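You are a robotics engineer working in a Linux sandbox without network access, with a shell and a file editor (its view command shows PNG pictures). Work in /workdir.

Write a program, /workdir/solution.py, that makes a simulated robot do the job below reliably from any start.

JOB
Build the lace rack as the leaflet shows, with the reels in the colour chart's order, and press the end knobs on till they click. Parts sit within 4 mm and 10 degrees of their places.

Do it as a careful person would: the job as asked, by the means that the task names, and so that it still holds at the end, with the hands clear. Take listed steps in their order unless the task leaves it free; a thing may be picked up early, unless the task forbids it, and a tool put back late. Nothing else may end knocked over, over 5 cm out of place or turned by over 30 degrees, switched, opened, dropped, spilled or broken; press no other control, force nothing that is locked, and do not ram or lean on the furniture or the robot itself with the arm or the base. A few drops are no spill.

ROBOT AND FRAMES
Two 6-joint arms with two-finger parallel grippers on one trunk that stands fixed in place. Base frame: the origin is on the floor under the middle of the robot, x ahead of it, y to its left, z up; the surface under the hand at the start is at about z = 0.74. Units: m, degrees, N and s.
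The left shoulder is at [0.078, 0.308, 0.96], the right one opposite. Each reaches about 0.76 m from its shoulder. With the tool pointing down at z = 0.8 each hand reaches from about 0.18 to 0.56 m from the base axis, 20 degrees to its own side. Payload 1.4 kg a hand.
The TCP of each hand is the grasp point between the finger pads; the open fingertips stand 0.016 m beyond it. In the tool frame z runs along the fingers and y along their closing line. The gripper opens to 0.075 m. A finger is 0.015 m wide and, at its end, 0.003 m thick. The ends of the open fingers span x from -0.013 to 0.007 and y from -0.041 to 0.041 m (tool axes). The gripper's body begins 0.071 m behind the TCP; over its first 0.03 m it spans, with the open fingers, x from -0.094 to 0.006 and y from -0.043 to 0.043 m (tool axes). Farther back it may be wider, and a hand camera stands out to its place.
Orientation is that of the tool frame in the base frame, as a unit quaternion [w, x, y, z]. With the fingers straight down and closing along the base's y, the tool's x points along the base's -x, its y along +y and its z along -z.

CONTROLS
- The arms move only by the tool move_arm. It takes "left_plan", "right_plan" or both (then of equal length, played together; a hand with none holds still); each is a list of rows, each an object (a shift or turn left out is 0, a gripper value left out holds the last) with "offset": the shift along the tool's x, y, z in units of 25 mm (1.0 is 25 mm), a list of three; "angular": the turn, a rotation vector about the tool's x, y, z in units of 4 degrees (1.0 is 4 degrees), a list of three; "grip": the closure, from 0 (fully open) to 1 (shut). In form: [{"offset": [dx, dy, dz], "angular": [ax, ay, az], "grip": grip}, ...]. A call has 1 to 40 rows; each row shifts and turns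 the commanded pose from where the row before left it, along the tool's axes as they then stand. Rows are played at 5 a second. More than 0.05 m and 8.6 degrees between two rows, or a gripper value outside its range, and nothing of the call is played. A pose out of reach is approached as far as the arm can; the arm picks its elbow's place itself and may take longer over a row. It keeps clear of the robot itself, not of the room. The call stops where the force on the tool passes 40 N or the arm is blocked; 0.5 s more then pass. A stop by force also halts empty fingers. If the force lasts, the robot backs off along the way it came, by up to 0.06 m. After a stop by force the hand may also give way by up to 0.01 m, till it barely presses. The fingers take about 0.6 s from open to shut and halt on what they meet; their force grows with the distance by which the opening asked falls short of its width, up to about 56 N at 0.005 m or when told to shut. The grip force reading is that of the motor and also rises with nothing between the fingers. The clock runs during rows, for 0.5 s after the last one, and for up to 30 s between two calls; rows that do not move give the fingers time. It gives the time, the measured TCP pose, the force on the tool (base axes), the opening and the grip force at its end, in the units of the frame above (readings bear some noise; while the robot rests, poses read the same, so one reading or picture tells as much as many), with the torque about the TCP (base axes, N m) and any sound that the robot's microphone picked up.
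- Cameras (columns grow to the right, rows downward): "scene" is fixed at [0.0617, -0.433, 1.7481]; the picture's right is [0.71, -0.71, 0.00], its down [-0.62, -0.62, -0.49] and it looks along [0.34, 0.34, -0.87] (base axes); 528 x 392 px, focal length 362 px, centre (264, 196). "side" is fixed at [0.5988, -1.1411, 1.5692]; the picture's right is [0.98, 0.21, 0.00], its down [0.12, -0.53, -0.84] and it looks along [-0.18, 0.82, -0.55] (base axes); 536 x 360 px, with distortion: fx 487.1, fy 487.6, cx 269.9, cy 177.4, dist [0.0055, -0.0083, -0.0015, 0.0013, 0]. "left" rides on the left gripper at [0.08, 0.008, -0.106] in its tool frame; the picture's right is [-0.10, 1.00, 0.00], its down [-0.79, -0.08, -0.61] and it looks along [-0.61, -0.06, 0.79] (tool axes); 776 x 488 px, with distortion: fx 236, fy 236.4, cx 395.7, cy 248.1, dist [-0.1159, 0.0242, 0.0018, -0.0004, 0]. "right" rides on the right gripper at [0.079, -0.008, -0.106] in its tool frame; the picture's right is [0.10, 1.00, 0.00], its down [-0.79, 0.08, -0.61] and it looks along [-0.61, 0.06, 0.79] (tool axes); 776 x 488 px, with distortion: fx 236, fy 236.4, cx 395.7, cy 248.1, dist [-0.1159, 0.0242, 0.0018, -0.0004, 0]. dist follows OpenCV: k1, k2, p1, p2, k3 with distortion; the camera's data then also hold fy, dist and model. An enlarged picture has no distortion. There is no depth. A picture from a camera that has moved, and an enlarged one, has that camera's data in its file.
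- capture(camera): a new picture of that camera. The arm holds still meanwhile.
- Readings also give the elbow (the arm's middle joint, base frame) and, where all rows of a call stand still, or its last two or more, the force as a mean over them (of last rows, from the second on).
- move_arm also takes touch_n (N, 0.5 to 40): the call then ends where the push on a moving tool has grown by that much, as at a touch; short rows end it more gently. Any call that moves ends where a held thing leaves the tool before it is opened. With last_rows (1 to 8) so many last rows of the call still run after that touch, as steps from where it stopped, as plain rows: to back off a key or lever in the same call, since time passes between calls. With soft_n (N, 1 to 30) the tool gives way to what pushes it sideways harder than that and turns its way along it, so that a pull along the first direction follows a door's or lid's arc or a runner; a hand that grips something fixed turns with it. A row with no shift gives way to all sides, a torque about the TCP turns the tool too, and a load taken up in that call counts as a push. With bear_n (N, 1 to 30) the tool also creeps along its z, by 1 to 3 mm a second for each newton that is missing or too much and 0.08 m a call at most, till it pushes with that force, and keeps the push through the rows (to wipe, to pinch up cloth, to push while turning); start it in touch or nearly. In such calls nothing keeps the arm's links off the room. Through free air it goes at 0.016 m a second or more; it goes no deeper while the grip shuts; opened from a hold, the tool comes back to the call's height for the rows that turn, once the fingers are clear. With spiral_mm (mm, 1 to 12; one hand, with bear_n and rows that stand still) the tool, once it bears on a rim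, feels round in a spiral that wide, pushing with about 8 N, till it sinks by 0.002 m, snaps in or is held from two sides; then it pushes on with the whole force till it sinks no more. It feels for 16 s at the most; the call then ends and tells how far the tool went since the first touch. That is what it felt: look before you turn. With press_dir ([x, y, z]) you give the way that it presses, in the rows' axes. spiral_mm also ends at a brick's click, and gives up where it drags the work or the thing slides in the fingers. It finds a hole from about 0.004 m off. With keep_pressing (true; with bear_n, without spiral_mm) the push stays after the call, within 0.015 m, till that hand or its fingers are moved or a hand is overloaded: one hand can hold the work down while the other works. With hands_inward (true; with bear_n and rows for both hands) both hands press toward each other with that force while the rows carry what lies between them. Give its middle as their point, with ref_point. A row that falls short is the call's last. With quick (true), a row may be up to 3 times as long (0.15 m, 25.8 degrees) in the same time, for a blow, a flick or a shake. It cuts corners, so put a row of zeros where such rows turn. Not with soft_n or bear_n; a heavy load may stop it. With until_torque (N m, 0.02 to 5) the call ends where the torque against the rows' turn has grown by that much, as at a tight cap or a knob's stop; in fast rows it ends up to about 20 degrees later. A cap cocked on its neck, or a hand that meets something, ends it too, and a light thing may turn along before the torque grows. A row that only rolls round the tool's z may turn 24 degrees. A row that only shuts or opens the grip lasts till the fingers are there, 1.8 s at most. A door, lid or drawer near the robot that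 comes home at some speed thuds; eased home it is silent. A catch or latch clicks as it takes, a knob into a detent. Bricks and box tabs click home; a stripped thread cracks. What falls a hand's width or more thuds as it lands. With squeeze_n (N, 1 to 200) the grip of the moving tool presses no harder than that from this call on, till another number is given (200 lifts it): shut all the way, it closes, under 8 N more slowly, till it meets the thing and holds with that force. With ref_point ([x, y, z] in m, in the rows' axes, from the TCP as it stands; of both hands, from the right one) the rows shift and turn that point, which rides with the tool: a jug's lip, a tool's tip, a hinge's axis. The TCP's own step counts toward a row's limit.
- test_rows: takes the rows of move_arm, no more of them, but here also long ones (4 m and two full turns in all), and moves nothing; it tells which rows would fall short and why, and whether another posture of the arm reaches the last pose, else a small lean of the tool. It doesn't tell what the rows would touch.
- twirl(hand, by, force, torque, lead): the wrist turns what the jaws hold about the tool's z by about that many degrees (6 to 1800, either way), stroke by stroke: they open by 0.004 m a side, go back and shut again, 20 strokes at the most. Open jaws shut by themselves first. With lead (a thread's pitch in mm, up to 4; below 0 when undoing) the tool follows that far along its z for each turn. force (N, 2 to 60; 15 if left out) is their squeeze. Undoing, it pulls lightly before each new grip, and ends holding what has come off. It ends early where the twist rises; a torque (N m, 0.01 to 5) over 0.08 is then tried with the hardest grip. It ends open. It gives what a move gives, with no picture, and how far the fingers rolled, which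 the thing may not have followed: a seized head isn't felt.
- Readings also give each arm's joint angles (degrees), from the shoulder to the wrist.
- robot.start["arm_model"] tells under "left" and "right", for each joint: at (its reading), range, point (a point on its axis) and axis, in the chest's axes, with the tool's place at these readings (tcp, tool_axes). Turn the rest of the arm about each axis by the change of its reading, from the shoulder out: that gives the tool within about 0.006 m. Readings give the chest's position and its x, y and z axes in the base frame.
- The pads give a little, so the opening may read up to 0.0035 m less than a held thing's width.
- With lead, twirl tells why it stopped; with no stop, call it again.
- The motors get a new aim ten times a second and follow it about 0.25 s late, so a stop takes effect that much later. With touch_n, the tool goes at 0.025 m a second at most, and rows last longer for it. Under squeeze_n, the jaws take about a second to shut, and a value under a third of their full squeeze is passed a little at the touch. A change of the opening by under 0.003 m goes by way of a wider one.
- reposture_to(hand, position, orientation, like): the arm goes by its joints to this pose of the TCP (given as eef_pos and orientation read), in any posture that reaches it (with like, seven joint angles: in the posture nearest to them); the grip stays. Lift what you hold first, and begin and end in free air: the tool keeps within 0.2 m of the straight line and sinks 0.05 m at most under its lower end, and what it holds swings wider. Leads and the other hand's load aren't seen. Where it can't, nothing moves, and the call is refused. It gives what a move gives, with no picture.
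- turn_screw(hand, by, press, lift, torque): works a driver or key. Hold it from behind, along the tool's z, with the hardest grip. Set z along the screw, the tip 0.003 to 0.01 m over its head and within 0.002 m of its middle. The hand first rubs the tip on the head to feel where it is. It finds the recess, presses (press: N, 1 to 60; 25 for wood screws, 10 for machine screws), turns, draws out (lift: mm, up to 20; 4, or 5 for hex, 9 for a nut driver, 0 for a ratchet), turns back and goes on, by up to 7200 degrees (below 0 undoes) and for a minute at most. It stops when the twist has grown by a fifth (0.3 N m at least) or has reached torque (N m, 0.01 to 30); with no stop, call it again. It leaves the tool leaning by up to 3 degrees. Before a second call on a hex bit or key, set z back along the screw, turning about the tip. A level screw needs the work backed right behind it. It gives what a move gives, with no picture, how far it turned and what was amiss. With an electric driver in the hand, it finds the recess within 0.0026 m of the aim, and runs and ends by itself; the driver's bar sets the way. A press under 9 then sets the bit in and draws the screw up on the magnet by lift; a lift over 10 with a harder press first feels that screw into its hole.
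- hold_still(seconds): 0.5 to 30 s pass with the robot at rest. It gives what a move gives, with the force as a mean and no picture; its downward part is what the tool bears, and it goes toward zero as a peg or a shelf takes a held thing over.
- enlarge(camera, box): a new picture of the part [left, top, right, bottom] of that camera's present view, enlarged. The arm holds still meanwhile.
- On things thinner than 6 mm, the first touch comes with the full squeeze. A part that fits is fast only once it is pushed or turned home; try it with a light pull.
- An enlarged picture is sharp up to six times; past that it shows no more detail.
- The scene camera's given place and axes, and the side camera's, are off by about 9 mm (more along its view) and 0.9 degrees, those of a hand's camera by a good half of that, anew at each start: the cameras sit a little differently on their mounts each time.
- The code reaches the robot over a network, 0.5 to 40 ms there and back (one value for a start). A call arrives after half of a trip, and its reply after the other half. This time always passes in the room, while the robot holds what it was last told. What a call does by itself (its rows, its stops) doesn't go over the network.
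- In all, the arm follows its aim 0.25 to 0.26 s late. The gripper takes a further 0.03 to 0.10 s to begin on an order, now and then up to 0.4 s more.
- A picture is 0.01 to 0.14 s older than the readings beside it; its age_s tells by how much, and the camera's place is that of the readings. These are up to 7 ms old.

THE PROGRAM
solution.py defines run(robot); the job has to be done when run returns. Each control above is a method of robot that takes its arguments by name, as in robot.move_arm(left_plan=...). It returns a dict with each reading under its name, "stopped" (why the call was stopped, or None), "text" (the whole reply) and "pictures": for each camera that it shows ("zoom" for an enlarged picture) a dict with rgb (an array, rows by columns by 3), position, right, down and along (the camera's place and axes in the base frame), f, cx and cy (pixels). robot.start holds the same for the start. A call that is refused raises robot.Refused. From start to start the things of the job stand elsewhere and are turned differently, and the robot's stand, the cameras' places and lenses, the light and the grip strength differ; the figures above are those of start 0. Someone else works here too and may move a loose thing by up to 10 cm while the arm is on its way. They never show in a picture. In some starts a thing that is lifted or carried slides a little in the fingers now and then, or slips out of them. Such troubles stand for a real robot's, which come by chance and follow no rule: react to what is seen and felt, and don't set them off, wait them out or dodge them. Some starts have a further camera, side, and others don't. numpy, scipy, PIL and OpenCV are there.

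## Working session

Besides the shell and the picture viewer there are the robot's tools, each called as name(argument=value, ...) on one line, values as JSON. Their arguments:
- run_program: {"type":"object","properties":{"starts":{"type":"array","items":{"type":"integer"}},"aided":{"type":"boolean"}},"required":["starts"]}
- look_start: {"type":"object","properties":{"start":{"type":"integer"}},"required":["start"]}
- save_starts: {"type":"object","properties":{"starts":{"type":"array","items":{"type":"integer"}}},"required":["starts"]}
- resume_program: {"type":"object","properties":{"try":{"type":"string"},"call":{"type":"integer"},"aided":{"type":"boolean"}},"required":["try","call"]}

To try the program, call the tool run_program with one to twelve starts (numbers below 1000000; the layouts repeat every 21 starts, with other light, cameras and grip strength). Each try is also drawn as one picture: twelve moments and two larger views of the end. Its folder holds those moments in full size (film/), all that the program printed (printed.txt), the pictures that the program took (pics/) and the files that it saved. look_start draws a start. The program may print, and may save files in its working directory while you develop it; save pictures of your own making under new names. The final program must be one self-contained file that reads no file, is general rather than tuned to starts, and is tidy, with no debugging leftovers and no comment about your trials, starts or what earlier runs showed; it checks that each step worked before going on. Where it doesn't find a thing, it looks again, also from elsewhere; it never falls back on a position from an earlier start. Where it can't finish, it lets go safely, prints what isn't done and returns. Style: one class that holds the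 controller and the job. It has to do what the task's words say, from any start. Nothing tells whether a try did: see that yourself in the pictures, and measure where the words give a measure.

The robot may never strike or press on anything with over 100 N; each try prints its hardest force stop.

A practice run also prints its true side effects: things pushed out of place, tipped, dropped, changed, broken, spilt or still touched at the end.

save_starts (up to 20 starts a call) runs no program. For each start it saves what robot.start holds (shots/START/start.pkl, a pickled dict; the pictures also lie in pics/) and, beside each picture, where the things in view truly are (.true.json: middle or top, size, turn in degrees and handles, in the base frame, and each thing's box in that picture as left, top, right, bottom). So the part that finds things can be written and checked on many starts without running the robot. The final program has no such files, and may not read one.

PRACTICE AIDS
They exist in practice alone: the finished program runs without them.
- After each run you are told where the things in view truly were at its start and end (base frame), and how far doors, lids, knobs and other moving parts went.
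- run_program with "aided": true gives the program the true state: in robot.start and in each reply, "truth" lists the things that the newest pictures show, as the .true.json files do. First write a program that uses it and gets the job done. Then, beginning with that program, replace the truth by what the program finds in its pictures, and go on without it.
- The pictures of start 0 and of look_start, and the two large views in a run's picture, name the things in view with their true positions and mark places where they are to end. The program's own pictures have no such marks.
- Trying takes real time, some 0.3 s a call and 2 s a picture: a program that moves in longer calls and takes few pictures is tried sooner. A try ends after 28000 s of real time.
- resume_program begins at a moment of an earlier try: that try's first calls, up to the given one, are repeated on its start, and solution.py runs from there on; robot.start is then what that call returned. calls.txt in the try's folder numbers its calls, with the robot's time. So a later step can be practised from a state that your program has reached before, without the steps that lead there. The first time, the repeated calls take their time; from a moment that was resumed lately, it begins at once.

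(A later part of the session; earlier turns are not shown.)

View /workdir/pics/scenes0.png

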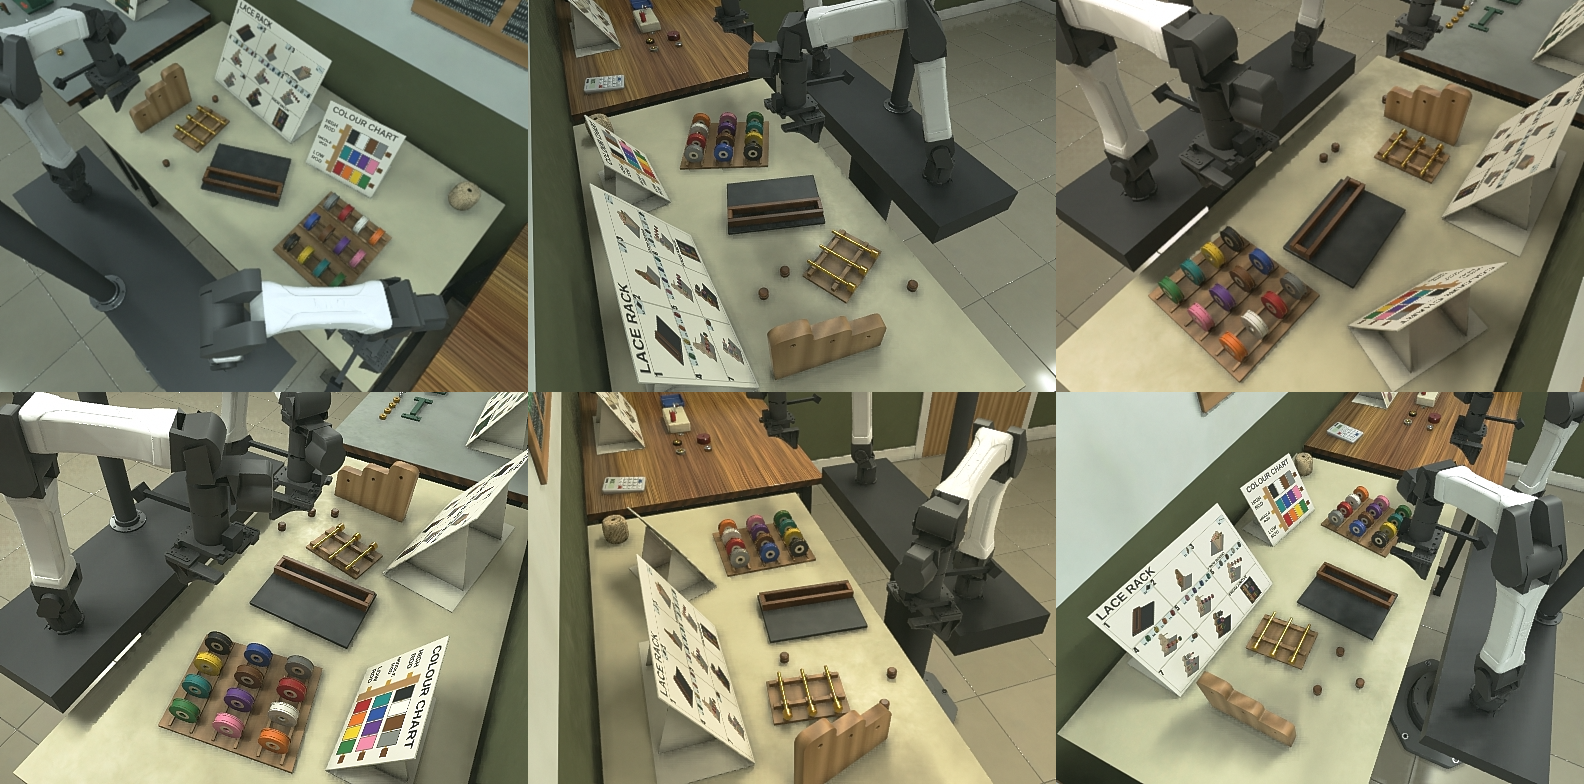

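View /workdir/pics/scenes1.png

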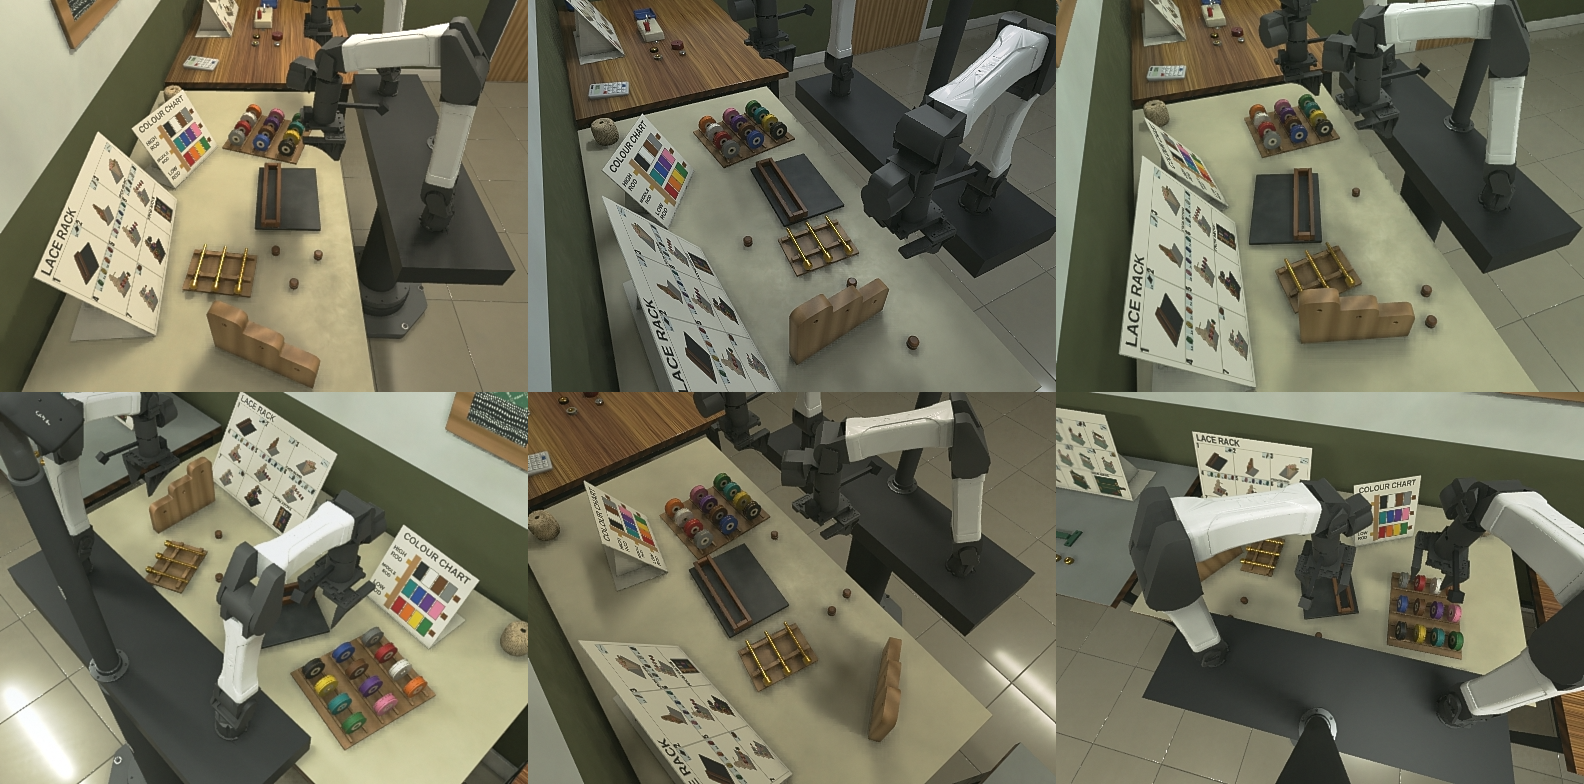

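View /workdir/pics/scenes2.png

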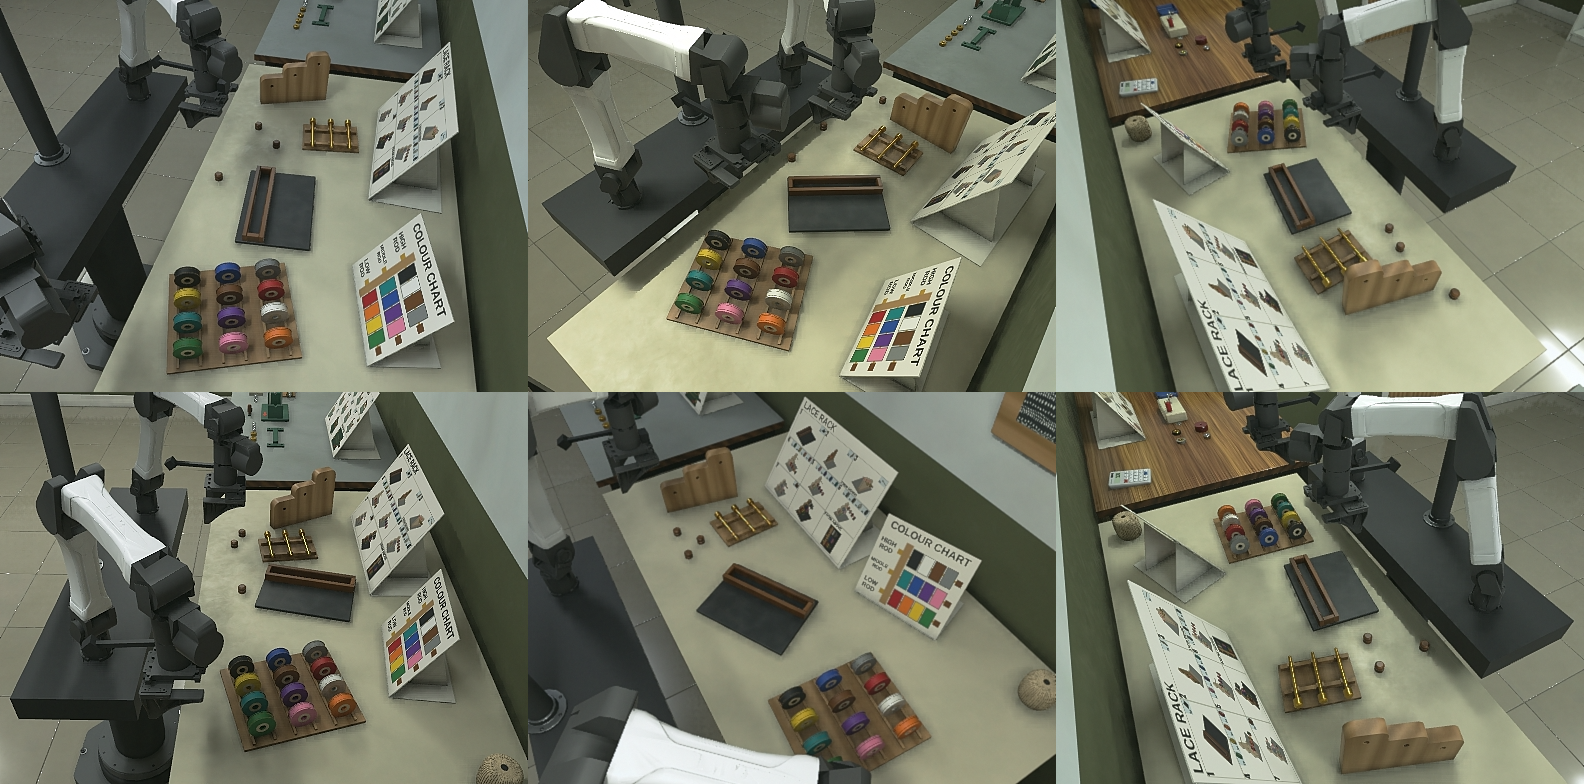

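```bash
cd /workdir; python3 - <<'E'
from PIL import Image
import glob, pickle, json, numpy as np
fs=sorted(glob.glob('runs/003_start0/pics/*zoom.png'))
ims=[Image.open(f).rotate(180) for f in fs][::-1]
print([i.size for i in ims])
w,h=ims[0].size
W=Image.new('RGB',(w*3,h*3))
for i,im in enumerate(ims): W.paste(im,((i%3)*w,(i//3)*h))
W.save('pics/leaflet.png')
for s in range(20):
    things={}
    for f in glob.glob(f'shots/{s}/pics/*.true.json'):
        for t in json.load(open(f))['things']:
            things[(t['name'],tuple(t['centre']))]=t
    st=pickle.load(open(f'shots/{s}/start.pkl','rb'))
    print('==',s, st['left_eef_pos'], st['right_eef_pos'], list(st['pictures']), st['chest position'], np.round(st['pictures']['scene']['position'],2), st['pictures']['scene']['rgb'].shape,st['pictures']['left']['rgb'].shape, st['pictures']['left']['f'])
    reels=[t for t in things.values() if t['name']=='lace reel']
    for t in things.values():
        if t['name']!='lace reel': print('  ',t['name'],t['centre'],t['yaw'],t['tilt'], t['size'] if s==0 or 'knob' in t['name'] else '')
    print('   reels',len(reels),np.round(np.mean([t['centre'] for t in reels],0),3),reels[0]['yaw'])
E
```

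```text
[(776, 487), (776, 487), (776, 487), (776, 487), (776, 487), (776, 487), (776, 487), (776, 487), (776, 487)]
== 0 [0.2842, 0.4268, 0.9599] [0.2348, -0.4923, 0.9613] ['scene', 'right', 'left', 'side'] [0.0001, -0.0001, 0.96] [ 0.06 -0.43  1.75] (392, 528, 3) (488, 776, 3) 236.0
   rack base [0.478, 0.057, 0.757] 29.0 0 [0.185, 0.256, 0.034]
   stepped upright [0.452, 0.457, 0.824] -93.0 0 [0.028, 0.225, 0.168]
   brass rod [0.445, 0.3, 0.764] 7.0 90 [0.02, 0.02, 0.131]
   brass rod [0.501, 0.307, 0.764] -173.0 90 [0.02, 0.02, 0.131]
   brass rod [0.554, 0.314, 0.764] 7.0 90 [0.02, 0.02, 0.131]
   reels 11 [ 0.474 -0.304  0.776] 90.0
== 1 [0.3167, 0.102, 0.9626] [0.2596, -0.4666, 0.9606] ['scene', 'right', 'left', 'side'] [-0.0001, 0.0, 0.96] [0.69 0.76 1.52] (392, 528, 3) (488, 776, 3) 236.0
   rack base [0.427, 0.104, 0.757] -108.0 0 
   stepped upright [0.501, 0.532, 0.824] -99.0 0 
   brass rod [0.31, 0.331, 0.764] 28.0 90 
   brass rod [0.36, 0.357, 0.764] -152.0 90 
   brass rod [0.407, 0.382, 0.764] 28.0 90 
   reels 11 [ 0.445 -0.209  0.776] 0.0
== 2 [0.3054, 0.3828, 0.9599] [0.2881, -0.2677, 1.0308] ['scene', 'right', 'left', 'side'] [-0.0, 0.0002, 0.96] [ 0.72 -0.63  1.58] (392, 528, 3) (488, 776, 3) 236.0
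   rack base [0.442, -0.061, 0.757] 1.0 0 
   stepped upright [0.424, 0.374, 0.824] -91.0 0 
   brass rod [0.404, 0.247, 0.764] 0.0 90 
   brass rod [0.46, 0.247, 0.764] -179.0 90 
   brass rod [0.514, 0.247, 0.764] 0.0 90 
   reels 11 [ 0.332 -0.347  0.776] 90.0
== 3 [0.3083, 0.1309, 0.9608] [0.2939, -0.1563, 1.0159] ['scene', 'right', 'left', 'side'] [-0.0001, 0.0, 0.9602] [ 0.66 -0.56  1.54] (392, 528, 3) (488, 776, 3) 236.0
   rack base [0.43, 0.093, 0.757] -91.0 0 
   stepped upright [0.413, 0.52, 0.824] -96.0 0 
   brass rod [0.372, 0.302, 0.764] -15.0 90 
   brass rod [0.427, 0.288, 0.764] 166.0 90 
   brass rod [0.479, 0.274, 0.764] -15.0 90 
   reels 11 [ 0.412 -0.221  0.776] 0.0
== 4 [0.262, 0.4647, 0.9608] [0.2632, -0.4605, 0.9598] ['scene', 'right', 'left', 'side'] [-0.0, -0.0, 0.9599] [0.78 1.12 1.69] (392, 528, 3) (488, 776, 3) 236.0
   rack base [0.404, 0.132, 0.757] 85.0 0 
   stepped upright [0.496, 0.577, 0.824] -71.0 0 
   brass rod [0.453, 0.407, 0.764] -8.0 90 
   brass rod [0.509, 0.399, 0.764] 172.0 90 
   brass rod [0.562, 0.392, 0.764] -8.0 90 
   reels 11 [ 0.434 -0.208  0.776] 90.0
== 5 [0.2684, 0.0568, 0.9625] [0.2457, -0.4814, 0.9605] ['scene', 'right', 'left', 'side'] [0.0001, -0.0, 0.96] [0.29 0.71 1.64] (392, 528, 3) (488, 776, 3) 236.0
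   rack base [0.46, 0.096, 0.757] 83.0 0 
   stepped upright [0.54, 0.531, 0.824] -91.0 0 
   brass rod [0.521, 0.301, 0.764] 2.0 90 
   brass rod [0.577, 0.303, 0.764] -178.0 90 
   brass rod [0.631, 0.305, 0.764] 2.0 90 
   reels 11 [ 0.505 -0.262  0.776] 0.0
== 6 [0.2976, 0.1492, 0.9619] [0.2648, -0.4601, 0.9612] ['scene', 'right', 'left', 'side'] [-0.0, -0.0001, 0.9601] [0.44 0.9  1.55] (392, 528, 3) (488, 776, 3) 236.0
   rack base [0.412, 0.119, 0.757] -180.0 0 
   stepped upright [0.46, 0.601, 0.824] -110.0 0 
   brass rod [0.524, 0.391, 0.764] -5.0 90 
   brass rod [0.58, 0.386, 0.764] 175.0 90 
   brass rod [0.634, 0.382, 0.764] -5.0 90 
   reels 11 [ 0.467 -0.189  0.776] 90.0
== 7 [0.3076, 0.3746, 0.9585] [0.2797, -0.2772, 1.0168] ['scene', 'right', 'left', 'side'] [-0.0002, 0.0, 0.9598] [0.73 0.68 1.5 ] (392, 528, 3) (488, 776, 3) 236.0
   rack base [0.358, -0.05, 0.757] 178.0 0 
   stepped upright [0.475, 0.382, 0.824] -84.0 0 
   brass rod [0.349, 0.17, 0.764] -3.0 90 
   brass rod [0.405, 0.167, 0.764] 177.0 90 
   brass rod [0.459, 0.165, 0.764] -3.0 90 
   reels 11 [ 0.391 -0.37   0.776] 90.0
== 8 [0.2632, 0.0707, 0.9829] [0.3471, -0.1869, 0.9621] ['scene', 'right', 'left', 'side'] [-0.0, 0.0001, 0.96] [0.66 0.73 1.51] (392, 528, 3) (488, 776, 3) 236.0
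   rack base [0.507, 0.049, 0.757] -17.0 0 
   stepped upright [0.473, 0.441, 0.824] -105.0 0 
   brass rod [0.444, 0.28, 0.764] 6.0 90 
   brass rod [0.5, 0.286, 0.764] -173.0 90 
   brass rod [0.554, 0.292, 0.764] 6.0 90 
   reels 11 [ 0.384 -0.307  0.776] 90.0
== 9 [0.3125, 0.3601, 0.9592] [0.3125, -0.2999, 1.0225] ['scene', 'right', 'left', 'side'] [0.0001, -0.0, 0.9599] [-0.22 -0.7   1.91] (392, 528, 3) (488, 776, 3) 236.0
   rack base [0.38, -0.097, 0.757] -117.0 0 
   stepped upright [0.454, 0.384, 0.824] -91.0 0 
   brass rod [0.251, 0.201, 0.764] 25.0 90 
   brass rod [0.302, 0.225, 0.764] -155.0 90 
   brass rod [0.35, 0.247, 0.764] 25.0 90 
   reels 11 [ 0.384 -0.4    0.776] 90.0
== 10 [0.2682, 0.0504, 0.963] [0.2734, -0.2841, 0.9844] ['scene', 'right', 'left', 'side'] [-0.0001, 0.0001, 0.9599] [0.76 0.5  1.68] (392, 528, 3) (488, 776, 3) 236.0
   rack base [0.515, -0.062, 0.757] 175.0 0 
   stepped upright [0.407, 0.402, 0.824] -53.0 0 
   brass rod [0.492, 0.178, 0.764] -9.0 90 
   brass rod [0.548, 0.169, 0.764] 171.0 90 
   brass rod [0.601, 0.161, 0.764] -9.0 90 
   reels 11 [ 0.414 -0.34   0.776] 0.0
== 11 [0.2644, 0.0683, 0.961] [0.3382, -0.2012, 0.962] ['scene', 'right', 'left', 'side'] [0.0, 0.0001, 0.9599] [0.02 0.02 1.47] (392, 528, 3) (488, 776, 3) 236.0
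   rack base [0.388, 0.07, 0.757] 110.0 0 
   stepped upright [0.36, 0.482, 0.824] -123.0 0 
   brass rod [0.397, 0.328, 0.764] 0.0 90 
   brass rod [0.453, 0.328, 0.764] -180.0 90 
   brass rod [0.507, 0.327, 0.764] 0.0 90 
   reels 11 [ 0.346 -0.282  0.776] 90.0
== 12 [0.3111, 0.1209, 0.9623] [0.2474, -0.4803, 0.9601] ['scene', 'right', 'left', 'side'] [-0.0001, 0.0002, 0.96] [ 0.66 -0.69  1.59] (392, 528, 3) (488, 776, 3) 236.0
   rack base [0.537, 0.052, 0.757] 5.0 0 
   stepped upright [0.488, 0.554, 0.824] -70.0 0 
   brass rod [0.583, 0.363, 0.764] 8.0 90 
   brass rod [0.639, 0.371, 0.764] -172.0 90 
   brass rod [0.692, 0.378, 0.764] 8.0 90 
   reels 11 [ 0.494 -0.28   0.776] 90.0
== 13 [0.3126, 0.1157, 0.9847] [0.2825, -0.1772, 1.0066] ['scene', 'right', 'left', 'side'] [-0.0, -0.0, 0.9599] [ 0.72 -0.52  1.55] (392, 528, 3) (488, 776, 3) 236.0
   rack base [0.398, 0.073, 0.757] -50.0 0 
   stepped upright [0.445, 0.477, 0.824] -97.0 0 
   brass rod [0.349, 0.336, 0.764] -1.0 90 
   brass rod [0.405, 0.336, 0.764] 180.0 90 
   brass rod [0.459, 0.335, 0.764] -1.0 90 
   reels 11 [ 0.369 -0.267  0.776] 90.0
== 14 [0.3029, 0.143, 0.9617] [0.3521, -0.1761, 0.9621] ['scene', 'right', 'left', 'side'] [-0.0, -0.0001, 0.9599] [0.74 0.81 1.52] (392, 528, 3) (488, 776, 3) 236.0
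   rack base [0.433, 0.144, 0.757] 175.0 0 
   stepped upright [0.412, 0.536, 0.824] -103.0 0 
   brass rod [0.42, 0.383, 0.764] 2.0 90 
   brass rod [0.476, 0.385, 0.764] -177.0 90 
   brass rod [0.529, 0.387, 0.764] 2.0 90 
   reels 11 [ 0.399 -0.212  0.776] 90.0
== 15 [0.2656, 0.06, 0.9919] [0.2334, -0.4981, 0.9611] ['scene', 'right', 'left', 'side'] [-0.0, 0.0001, 0.96] [ 0.41 -1.1   1.67] (392, 528, 3) (488, 776, 3) 236.0
   rack base [0.535, 0.046, 0.757] -103.0 0 
   stepped upright [0.537, 0.444, 0.824] -62.0 0 
   brass rod [0.431, 0.256, 0.764] 7.0 90 
   brass rod [0.486, 0.263, 0.764] -172.0 90 
   brass rod [0.54, 0.27, 0.764] 7.0 90 
   reels 11 [ 0.469 -0.328  0.776] 0.0
== 16 [0.2758, 0.4468, 0.9846] [0.2501, -0.4808, 0.9608] ['scene', 'right', 'left', 'side'] [-0.0, -0.0, 0.96] [ 0.18 -0.56  1.69] (392, 528, 3) (488, 776, 3) 236.0
   rack base [0.455, 0.089, 0.757] -151.0 0 
   stepped upright [0.498, 0.547, 0.824] -101.0 0 
   brass rod [0.509, 0.383, 0.764] 2.0 90 
   brass rod [0.565, 0.386, 0.764] -177.0 90 
   brass rod [0.619, 0.388, 0.764] 2.0 90 
   reels 11 [ 0.473 -0.28   0.776] 90.0
== 17 [0.2716, 0.039, 0.9931] [0.3115, -0.2422, 1.0302] ['scene', 'right', 'left', 'side'] [-0.0001, -0.0001, 0.96] [0.66 0.69 1.55] (392, 528, 3) (488, 776, 3) 236.0
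   rack base [0.308, 0.006, 0.757] 174.0 0 
   stepped upright [0.402, 0.48, 0.824] -109.0 0 
   brass rod [0.41, 0.267, 0.764] -15.0 90 
   brass rod [0.464, 0.253, 0.764] 165.0 90 
   brass rod [0.516, 0.24, 0.764] -15.0 90 
   reels 11 [ 0.373 -0.328  0.776] 90.0
== 18 [0.3061, 0.3822, 0.9597] [0.3443, -0.3968, 0.9621] ['scene', 'right', 'left', 'side'] [-0.0001, 0.0002, 0.96] [-0.07 -0.73  1.94] (392, 528, 3) (488, 776, 3) 236.0
   rack base [0.565, -0.053, 0.757] 4.0 0 
   stepped upright [0.514, 0.37, 0.824] -84.0 0 
   brass rod [0.463, 0.246, 0.764] 0.0 90 
   brass rod [0.519, 0.245, 0.764] 180.0 90 
   brass rod [0.573, 0.245, 0.764] 0.0 90 
   reels 11 [ 0.433 -0.428  0.776] 90.0
== 19 [0.2727, 0.0234, 0.9626] [0.1844, -0.5245, 0.9598] ['scene', 'right', 'left', 'side'] [0.0, 0.0001, 0.9601] [-0.16  0.51  1.98] (392, 528, 3) (488, 776, 3) 236.0
   rack base [0.515, -0.101, 0.757] 71.0 0 
   stepped upright [0.385, 0.319, 0.824] -94.0 0 
   brass rod [0.458, 0.197, 0.764] 4.0 90 
   brass rod [0.514, 0.2, 0.764] -176.0 90 
   brass rod [0.568, 0.204, 0.764] 4.0 90 
   reels 11 [ 0.415 -0.391  0.776] 0.0
```

View /workdir/pics/leaflet.png

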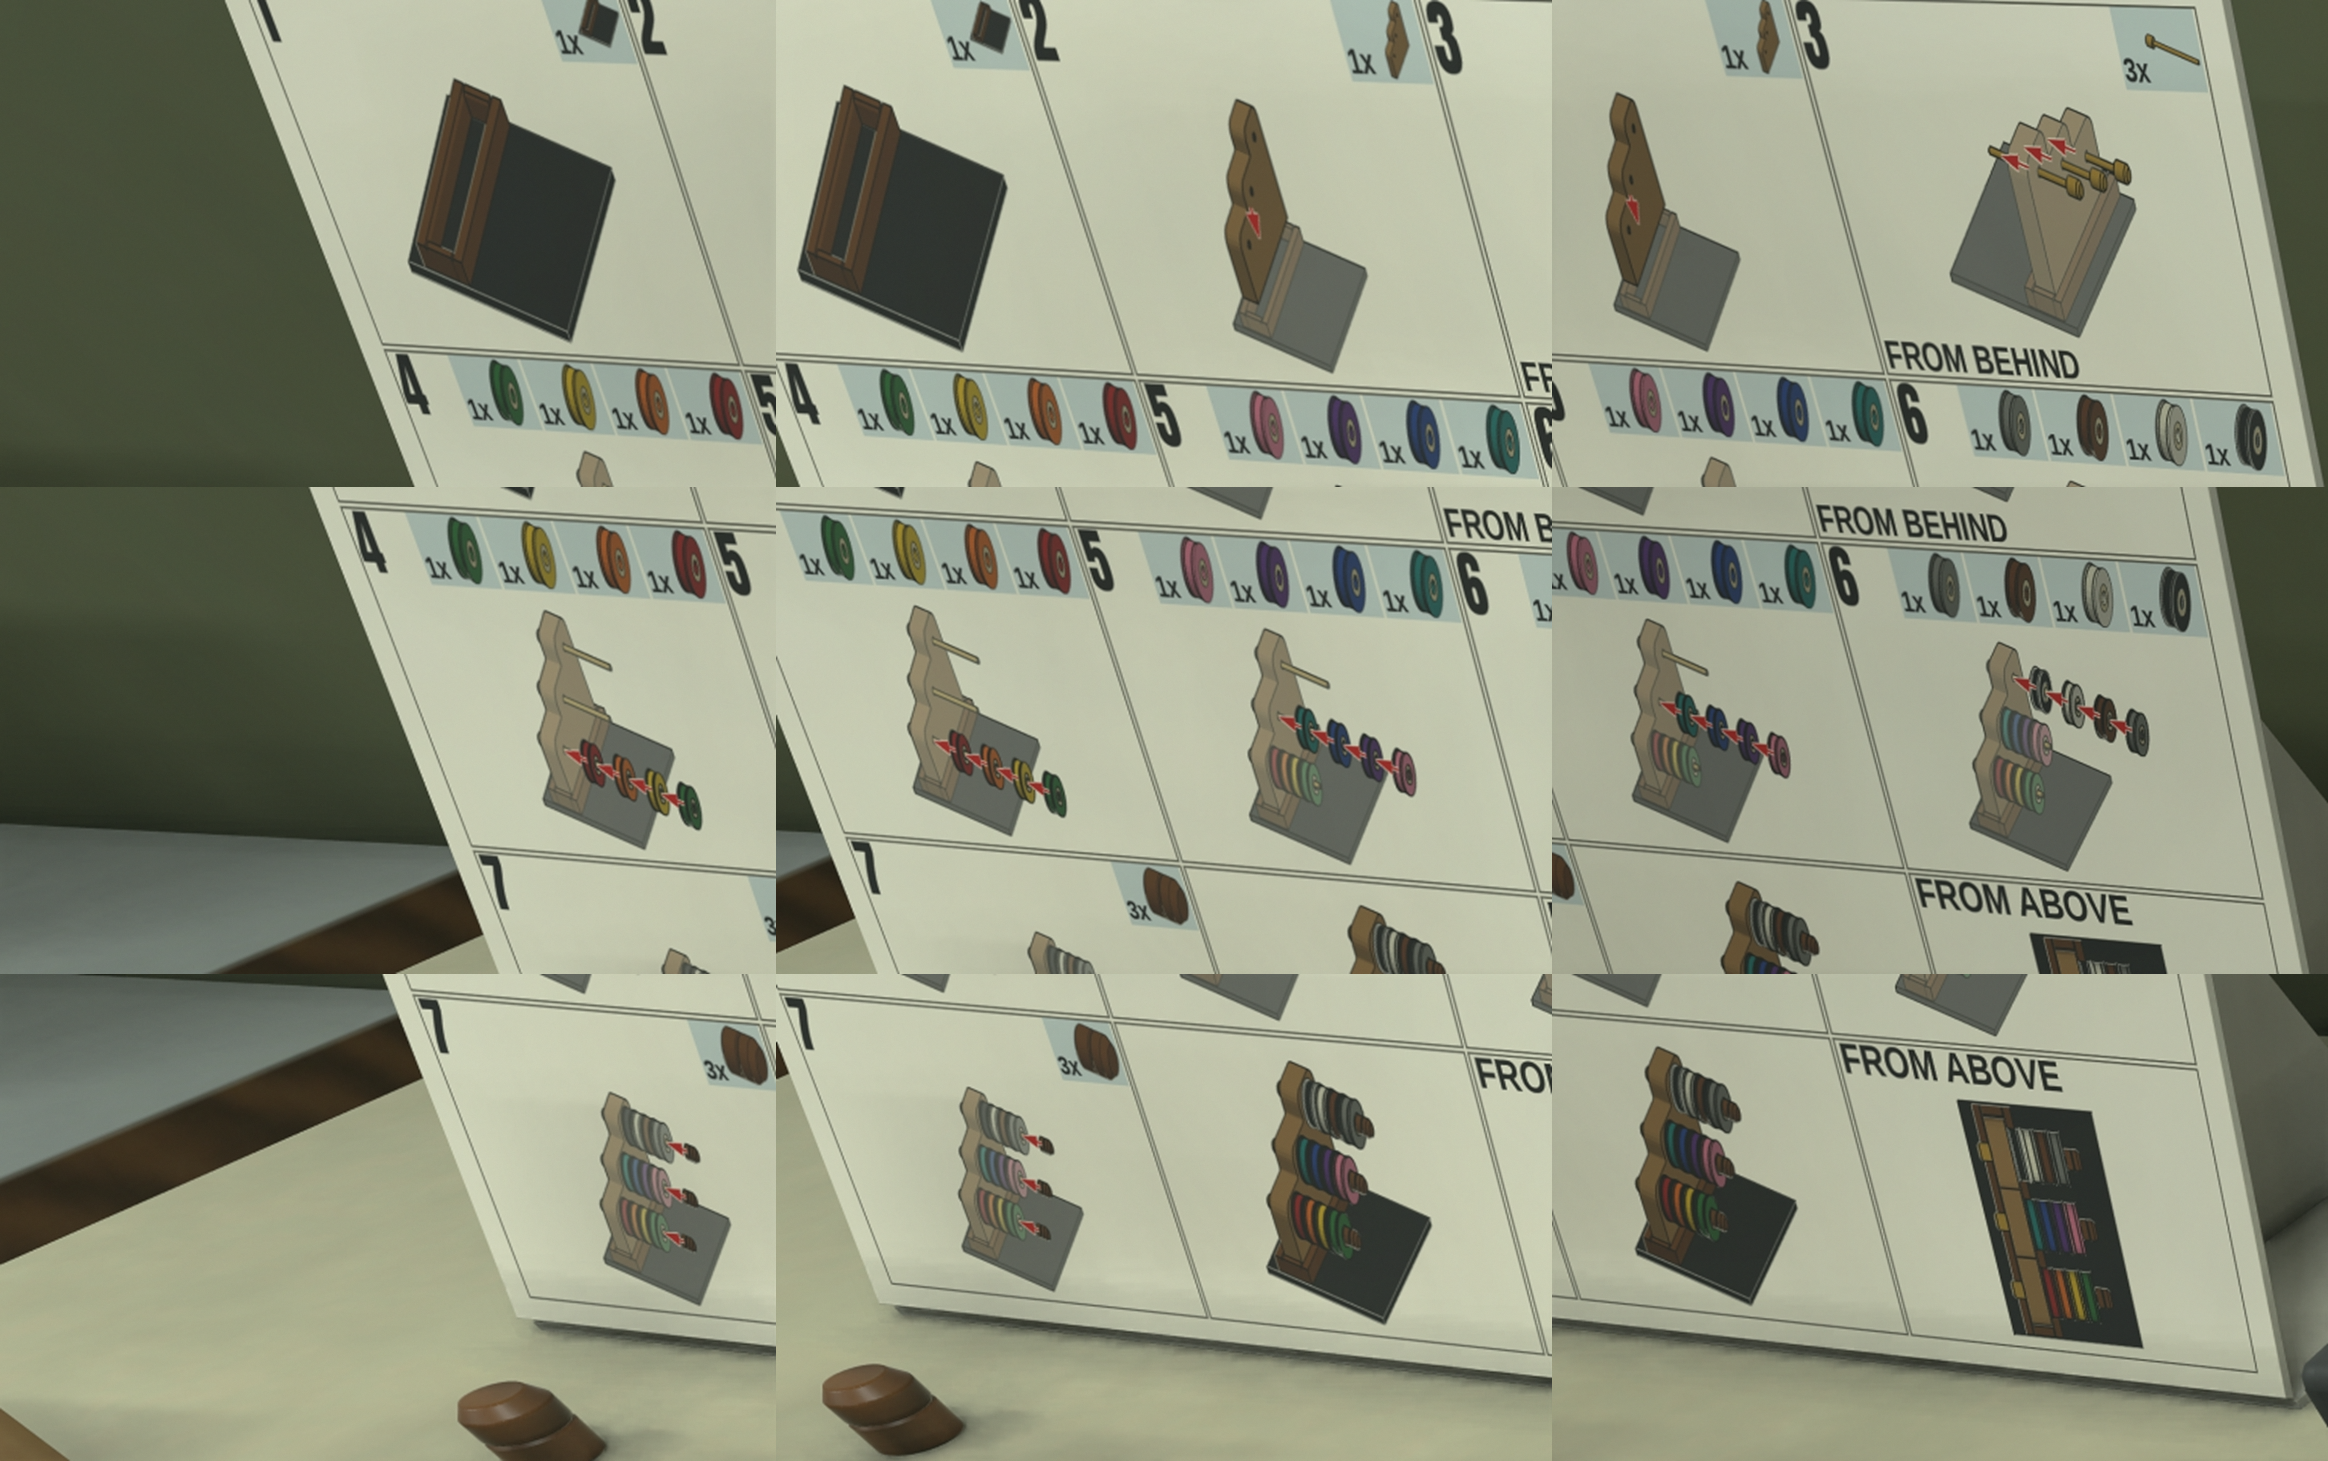

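```bash
cd /workdir
cat > solution.py <<'E'
import numpy as np, time, os
def run(robot):
    print(os.getcwd(), os.listdir('.'))
    def row(o=(0,0,0),a=(0,0,0),g=None):
        r={'offset':[v/25 for v in o],'angular':[v/4 for v in a]}
        if g is not None: r['grip']=g
        return r
    def show(tag,r):
        print(tag, r['t'], r['left_eef_pos'], r['left_orientation'], r['left_force'], r['left_joint angles'], r['stopped'], list(r.get('pictures',{})), round(time.time()-t0,2))
    t0=time.time()
    show('start',robot.start)
    r=robot.move_arm(left_plan=[row()]); show('zero',r); print(r['text'])
    r=robot.move_arm(left_plan=[row()]); show('zero',r)
    r=robot.move_arm(left_plan=[row((-10,0,0))]*5); show('x+50',r)
    r=robot.move_arm(left_plan=[row()]); show('zero',r)
    r=robot.move_arm(left_plan=[row()]); show('zero',r)
    r=robot.hold_still(seconds=3); show('hold',r)
    for i in range(10):
        r=robot.move_arm(left_plan=[row((1,0,0))]); show('x-1',r)
    for i in range(10):
        r=robot.move_arm(left_plan=[row((0,1,0))]); show('y+1',r)
    for i in range(10):
        r=robot.move_arm(left_plan=[row((0,-1,0))]); show('y-1',r)
    for i in range(10):
        r=robot.move_arm(left_plan=[row((0,0,-1))]); show('z+1',r)
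    for i in range(10):
        r=robot.move_arm(left_plan=[row((0,0,1))]); show('z-1',r)
    print(robot.test_rows(left_plan=[row((-400,0,0))]))
    r=robot.capture(camera='left'); show('cap',r); print(r['text']); print({k:v for k,v in r['pictures']['left'].items() if k!='rgb'})
E
```

```text
(no output)
```

run_program(starts=[3])

```text
start 3: the program crashed; ended at 45 s after 58 calls; force stops 0; side effects: none; picture: runs/004_start3/film.png
truly, at the start (base frame, m): rack base middle [0.43, 0.093, 0.757], turned -91.0 degrees; stepped upright middle [0.413, 0.52, 0.824], turned -96.0 degrees; brass rod middle [0.372, 0.302, 0.764], turned -15.0 degrees; lace reel middle [0.502, -0.168, 0.776], turned 0.0 degrees; lace reel middle [0.523, -0.276, 0.776], turned 0.0 degrees; lace reel middle [0.325, -0.201, 0.776], turned 0.0 degrees; lace reel middle [0.346, -0.309, 0.776], turned 0.0 degrees; brass rod middle [0.427, 0.288, 0.764], turned 166.0 degrees; lace reel middle [0.336, -0.255, 0.776], turned 0.0 degrees; lace reel middle [0.404, -0.131, 0.776], turned 0.0 degrees; lace reel middle [0.424, -0.239, 0.776], turned 0.0 degrees; lace reel middle [0.434, -0.293, 0.776], turned 0.0 degrees; brass rod middle [0.479, 0.274, 0.764], turned -15.0 degrees; lace reel middle [0.315, -0.147, 0.776], turned 0.0 degrees; lace reel middle [0.513, -0.222, 0.776], turned 0.0 degrees; lace reel middle [0.414, -0.185, 0.776], turned 0.0 degrees
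truly, at the end (base frame, m): rack base middle [0.43, 0.093, 0.757], turned -91.0 degrees; stepped upright middle [0.413, 0.52, 0.824], turned -96.0 degrees; brass rod middle [0.372, 0.302, 0.764], turned -15.0 degrees; lace reel middle [0.502, -0.168, 0.776], turned 0.0 degrees; lace reel middle [0.523, -0.276, 0.776], turned 0.0 degrees; lace reel middle [0.325, -0.201, 0.776], turned 0.0 degrees; lace reel middle [0.346, -0.309, 0.776], turned 0.0 degrees; brass rod middle [0.427, 0.288, 0.764], turned 166.0 degrees; lace reel middle [0.336, -0.255, 0.776], turned 0.0 degrees; lace reel middle [0.404, -0.131, 0.776], turned 0.0 degrees; lace reel middle [0.424, -0.239, 0.776], turned 0.0 degrees; lace reel middle [0.434, -0.293, 0.776], turned 0.0 degrees; brass rod middle [0.479, 0.274, 0.764], turned -15.0 degrees; lace reel middle [0.315, -0.147, 0.776], turned 0.0 degrees; lace reel middle [0.513, -0.222, 0.776], turned 0.0 degrees; lace reel middle [0.414, -0.185, 0.776], turned 0.0 degrees
[27.0, 21.9, 0.0, 80.7, 76.9, 90.4, 26.6] None [] 24.4
z-1 38.0 [0.3484, 0.1321, 0.9691] [0.005, 0.004, 1.0, 0.002] [-3.3, 3.1, -2.0] [27.0, 21.9, 0.0, 80.7, 76.9, 90.4, 26.6] None [] 24.81
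z-1 38.7 [0.3486, 0.132, 0.9691] [0.005, 0.004, 1.0, 0.002] [-1.3, 0.9, -0.5] [27.0, 21.9, 0.0, 80.7, 76.9, 90.4, 26.6] None [] 25.19
z-1 39.5 [0.3486, 0.132, 0.969] [0.005, 0.004, 1.0, 0.002] [-0.4, 1.0, 0.4] [27.0, 21.9, 0.0, 80.7, 76.9, 90.4, 26.6] None [] 25.97
z-1 40.2 [0.3487, 0.1319, 0.9689] [0.005, 0.004, 1.0, 0.001] [0.6, 0.2, 0.7] [27.0, 21.9, 0.0, 80.7, 76.8, 90.4, 26.6] None [] 26.37
z-1 40.9 [0.3491, 0.1318, 0.9688] [0.006, 0.004, 1.0, 0.001] [1.5, -0.8, 2.1] [27.0, 21.9, 0.0, 80.8, 76.7, 90.4, 26.6] None [] 26.78
z-1 41.6 [0.3491, 0.1318, 0.9688] [0.006, 0.004, 1.0, 0.001] [1.0, 1.2, 1.2] [27.0, 21.9, 0.0, 80.8, 76.7, 90.4, 26.6] None [] 27.16
z-1 42.4 [0.3494, 0.1316, 0.9681] [0.007, 0.003, 1.0, 0.001] [1.9, 0.3, 2.0] [27.0, 21.9, 0.0, 80.9, 76.5, 90.4, 26.6] None [] 27.56
z-1 43.1 [0.3488, 0.1318, 0.9662] [0.005, 0.003, 1.0, 0.001] [-1.0, 1.3, 1.0] [27.0, 21.9, 0.0, 81.3, 76.2, 90.4, 26.7] None [] 27.96
z-1 43.8 [0.3491, 0.1318, 0.9654] [0.006, 0.003, 1.0, 0.001] [0.8, -0.3, 1.9] [27.0, 21.9, 0.0, 81.5, 75.9, 90.4, 26.7] None [] 28.36
z-1 44.7 [0.349, 0.1317, 0.9644] [0.006, 0.003, 1.0, 0.001] [5.1, -1.5, 3.0] [27.1, 21.9, 0.0, 81.8, 75.7, 90.4, 26.7] None [] 29.21
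{'stopped': None, 'text': 'left hand would fall short: row 1 (row 1: joint 4 at its end (1 is at the shoulder); short by 0.311 m and 0.0 degrees; no clear posture reaches the last pose from here)', 'left hand would fall short': 'row 1 (row 1: joint 4 at its end (1 is at the shoulder); short by 0.311 m and 0.0 degrees; no clear posture reaches the last pose from here)', 'pictures': {}}
Traceback (most recent call last):
  File "solution.py", line 29, in run
    r=robot.capture(camera='left'); show('cap',r); print(r['text']); print({k:v for k,v in r['pictures']['left'].items() if k!='rgb'})
                                    ~~~~^^^^^^^^^
  File "solution.py", line 9, in show
    print(tag, r['t'], r['left_eef_pos'], r['left_orientation'], r['left_force'], r['left_joint angles'], r['stopped'], list(r.get('pictures',{})), round(time.time()-t0,2))
               ~^^^^^
KeyError: 't'
```

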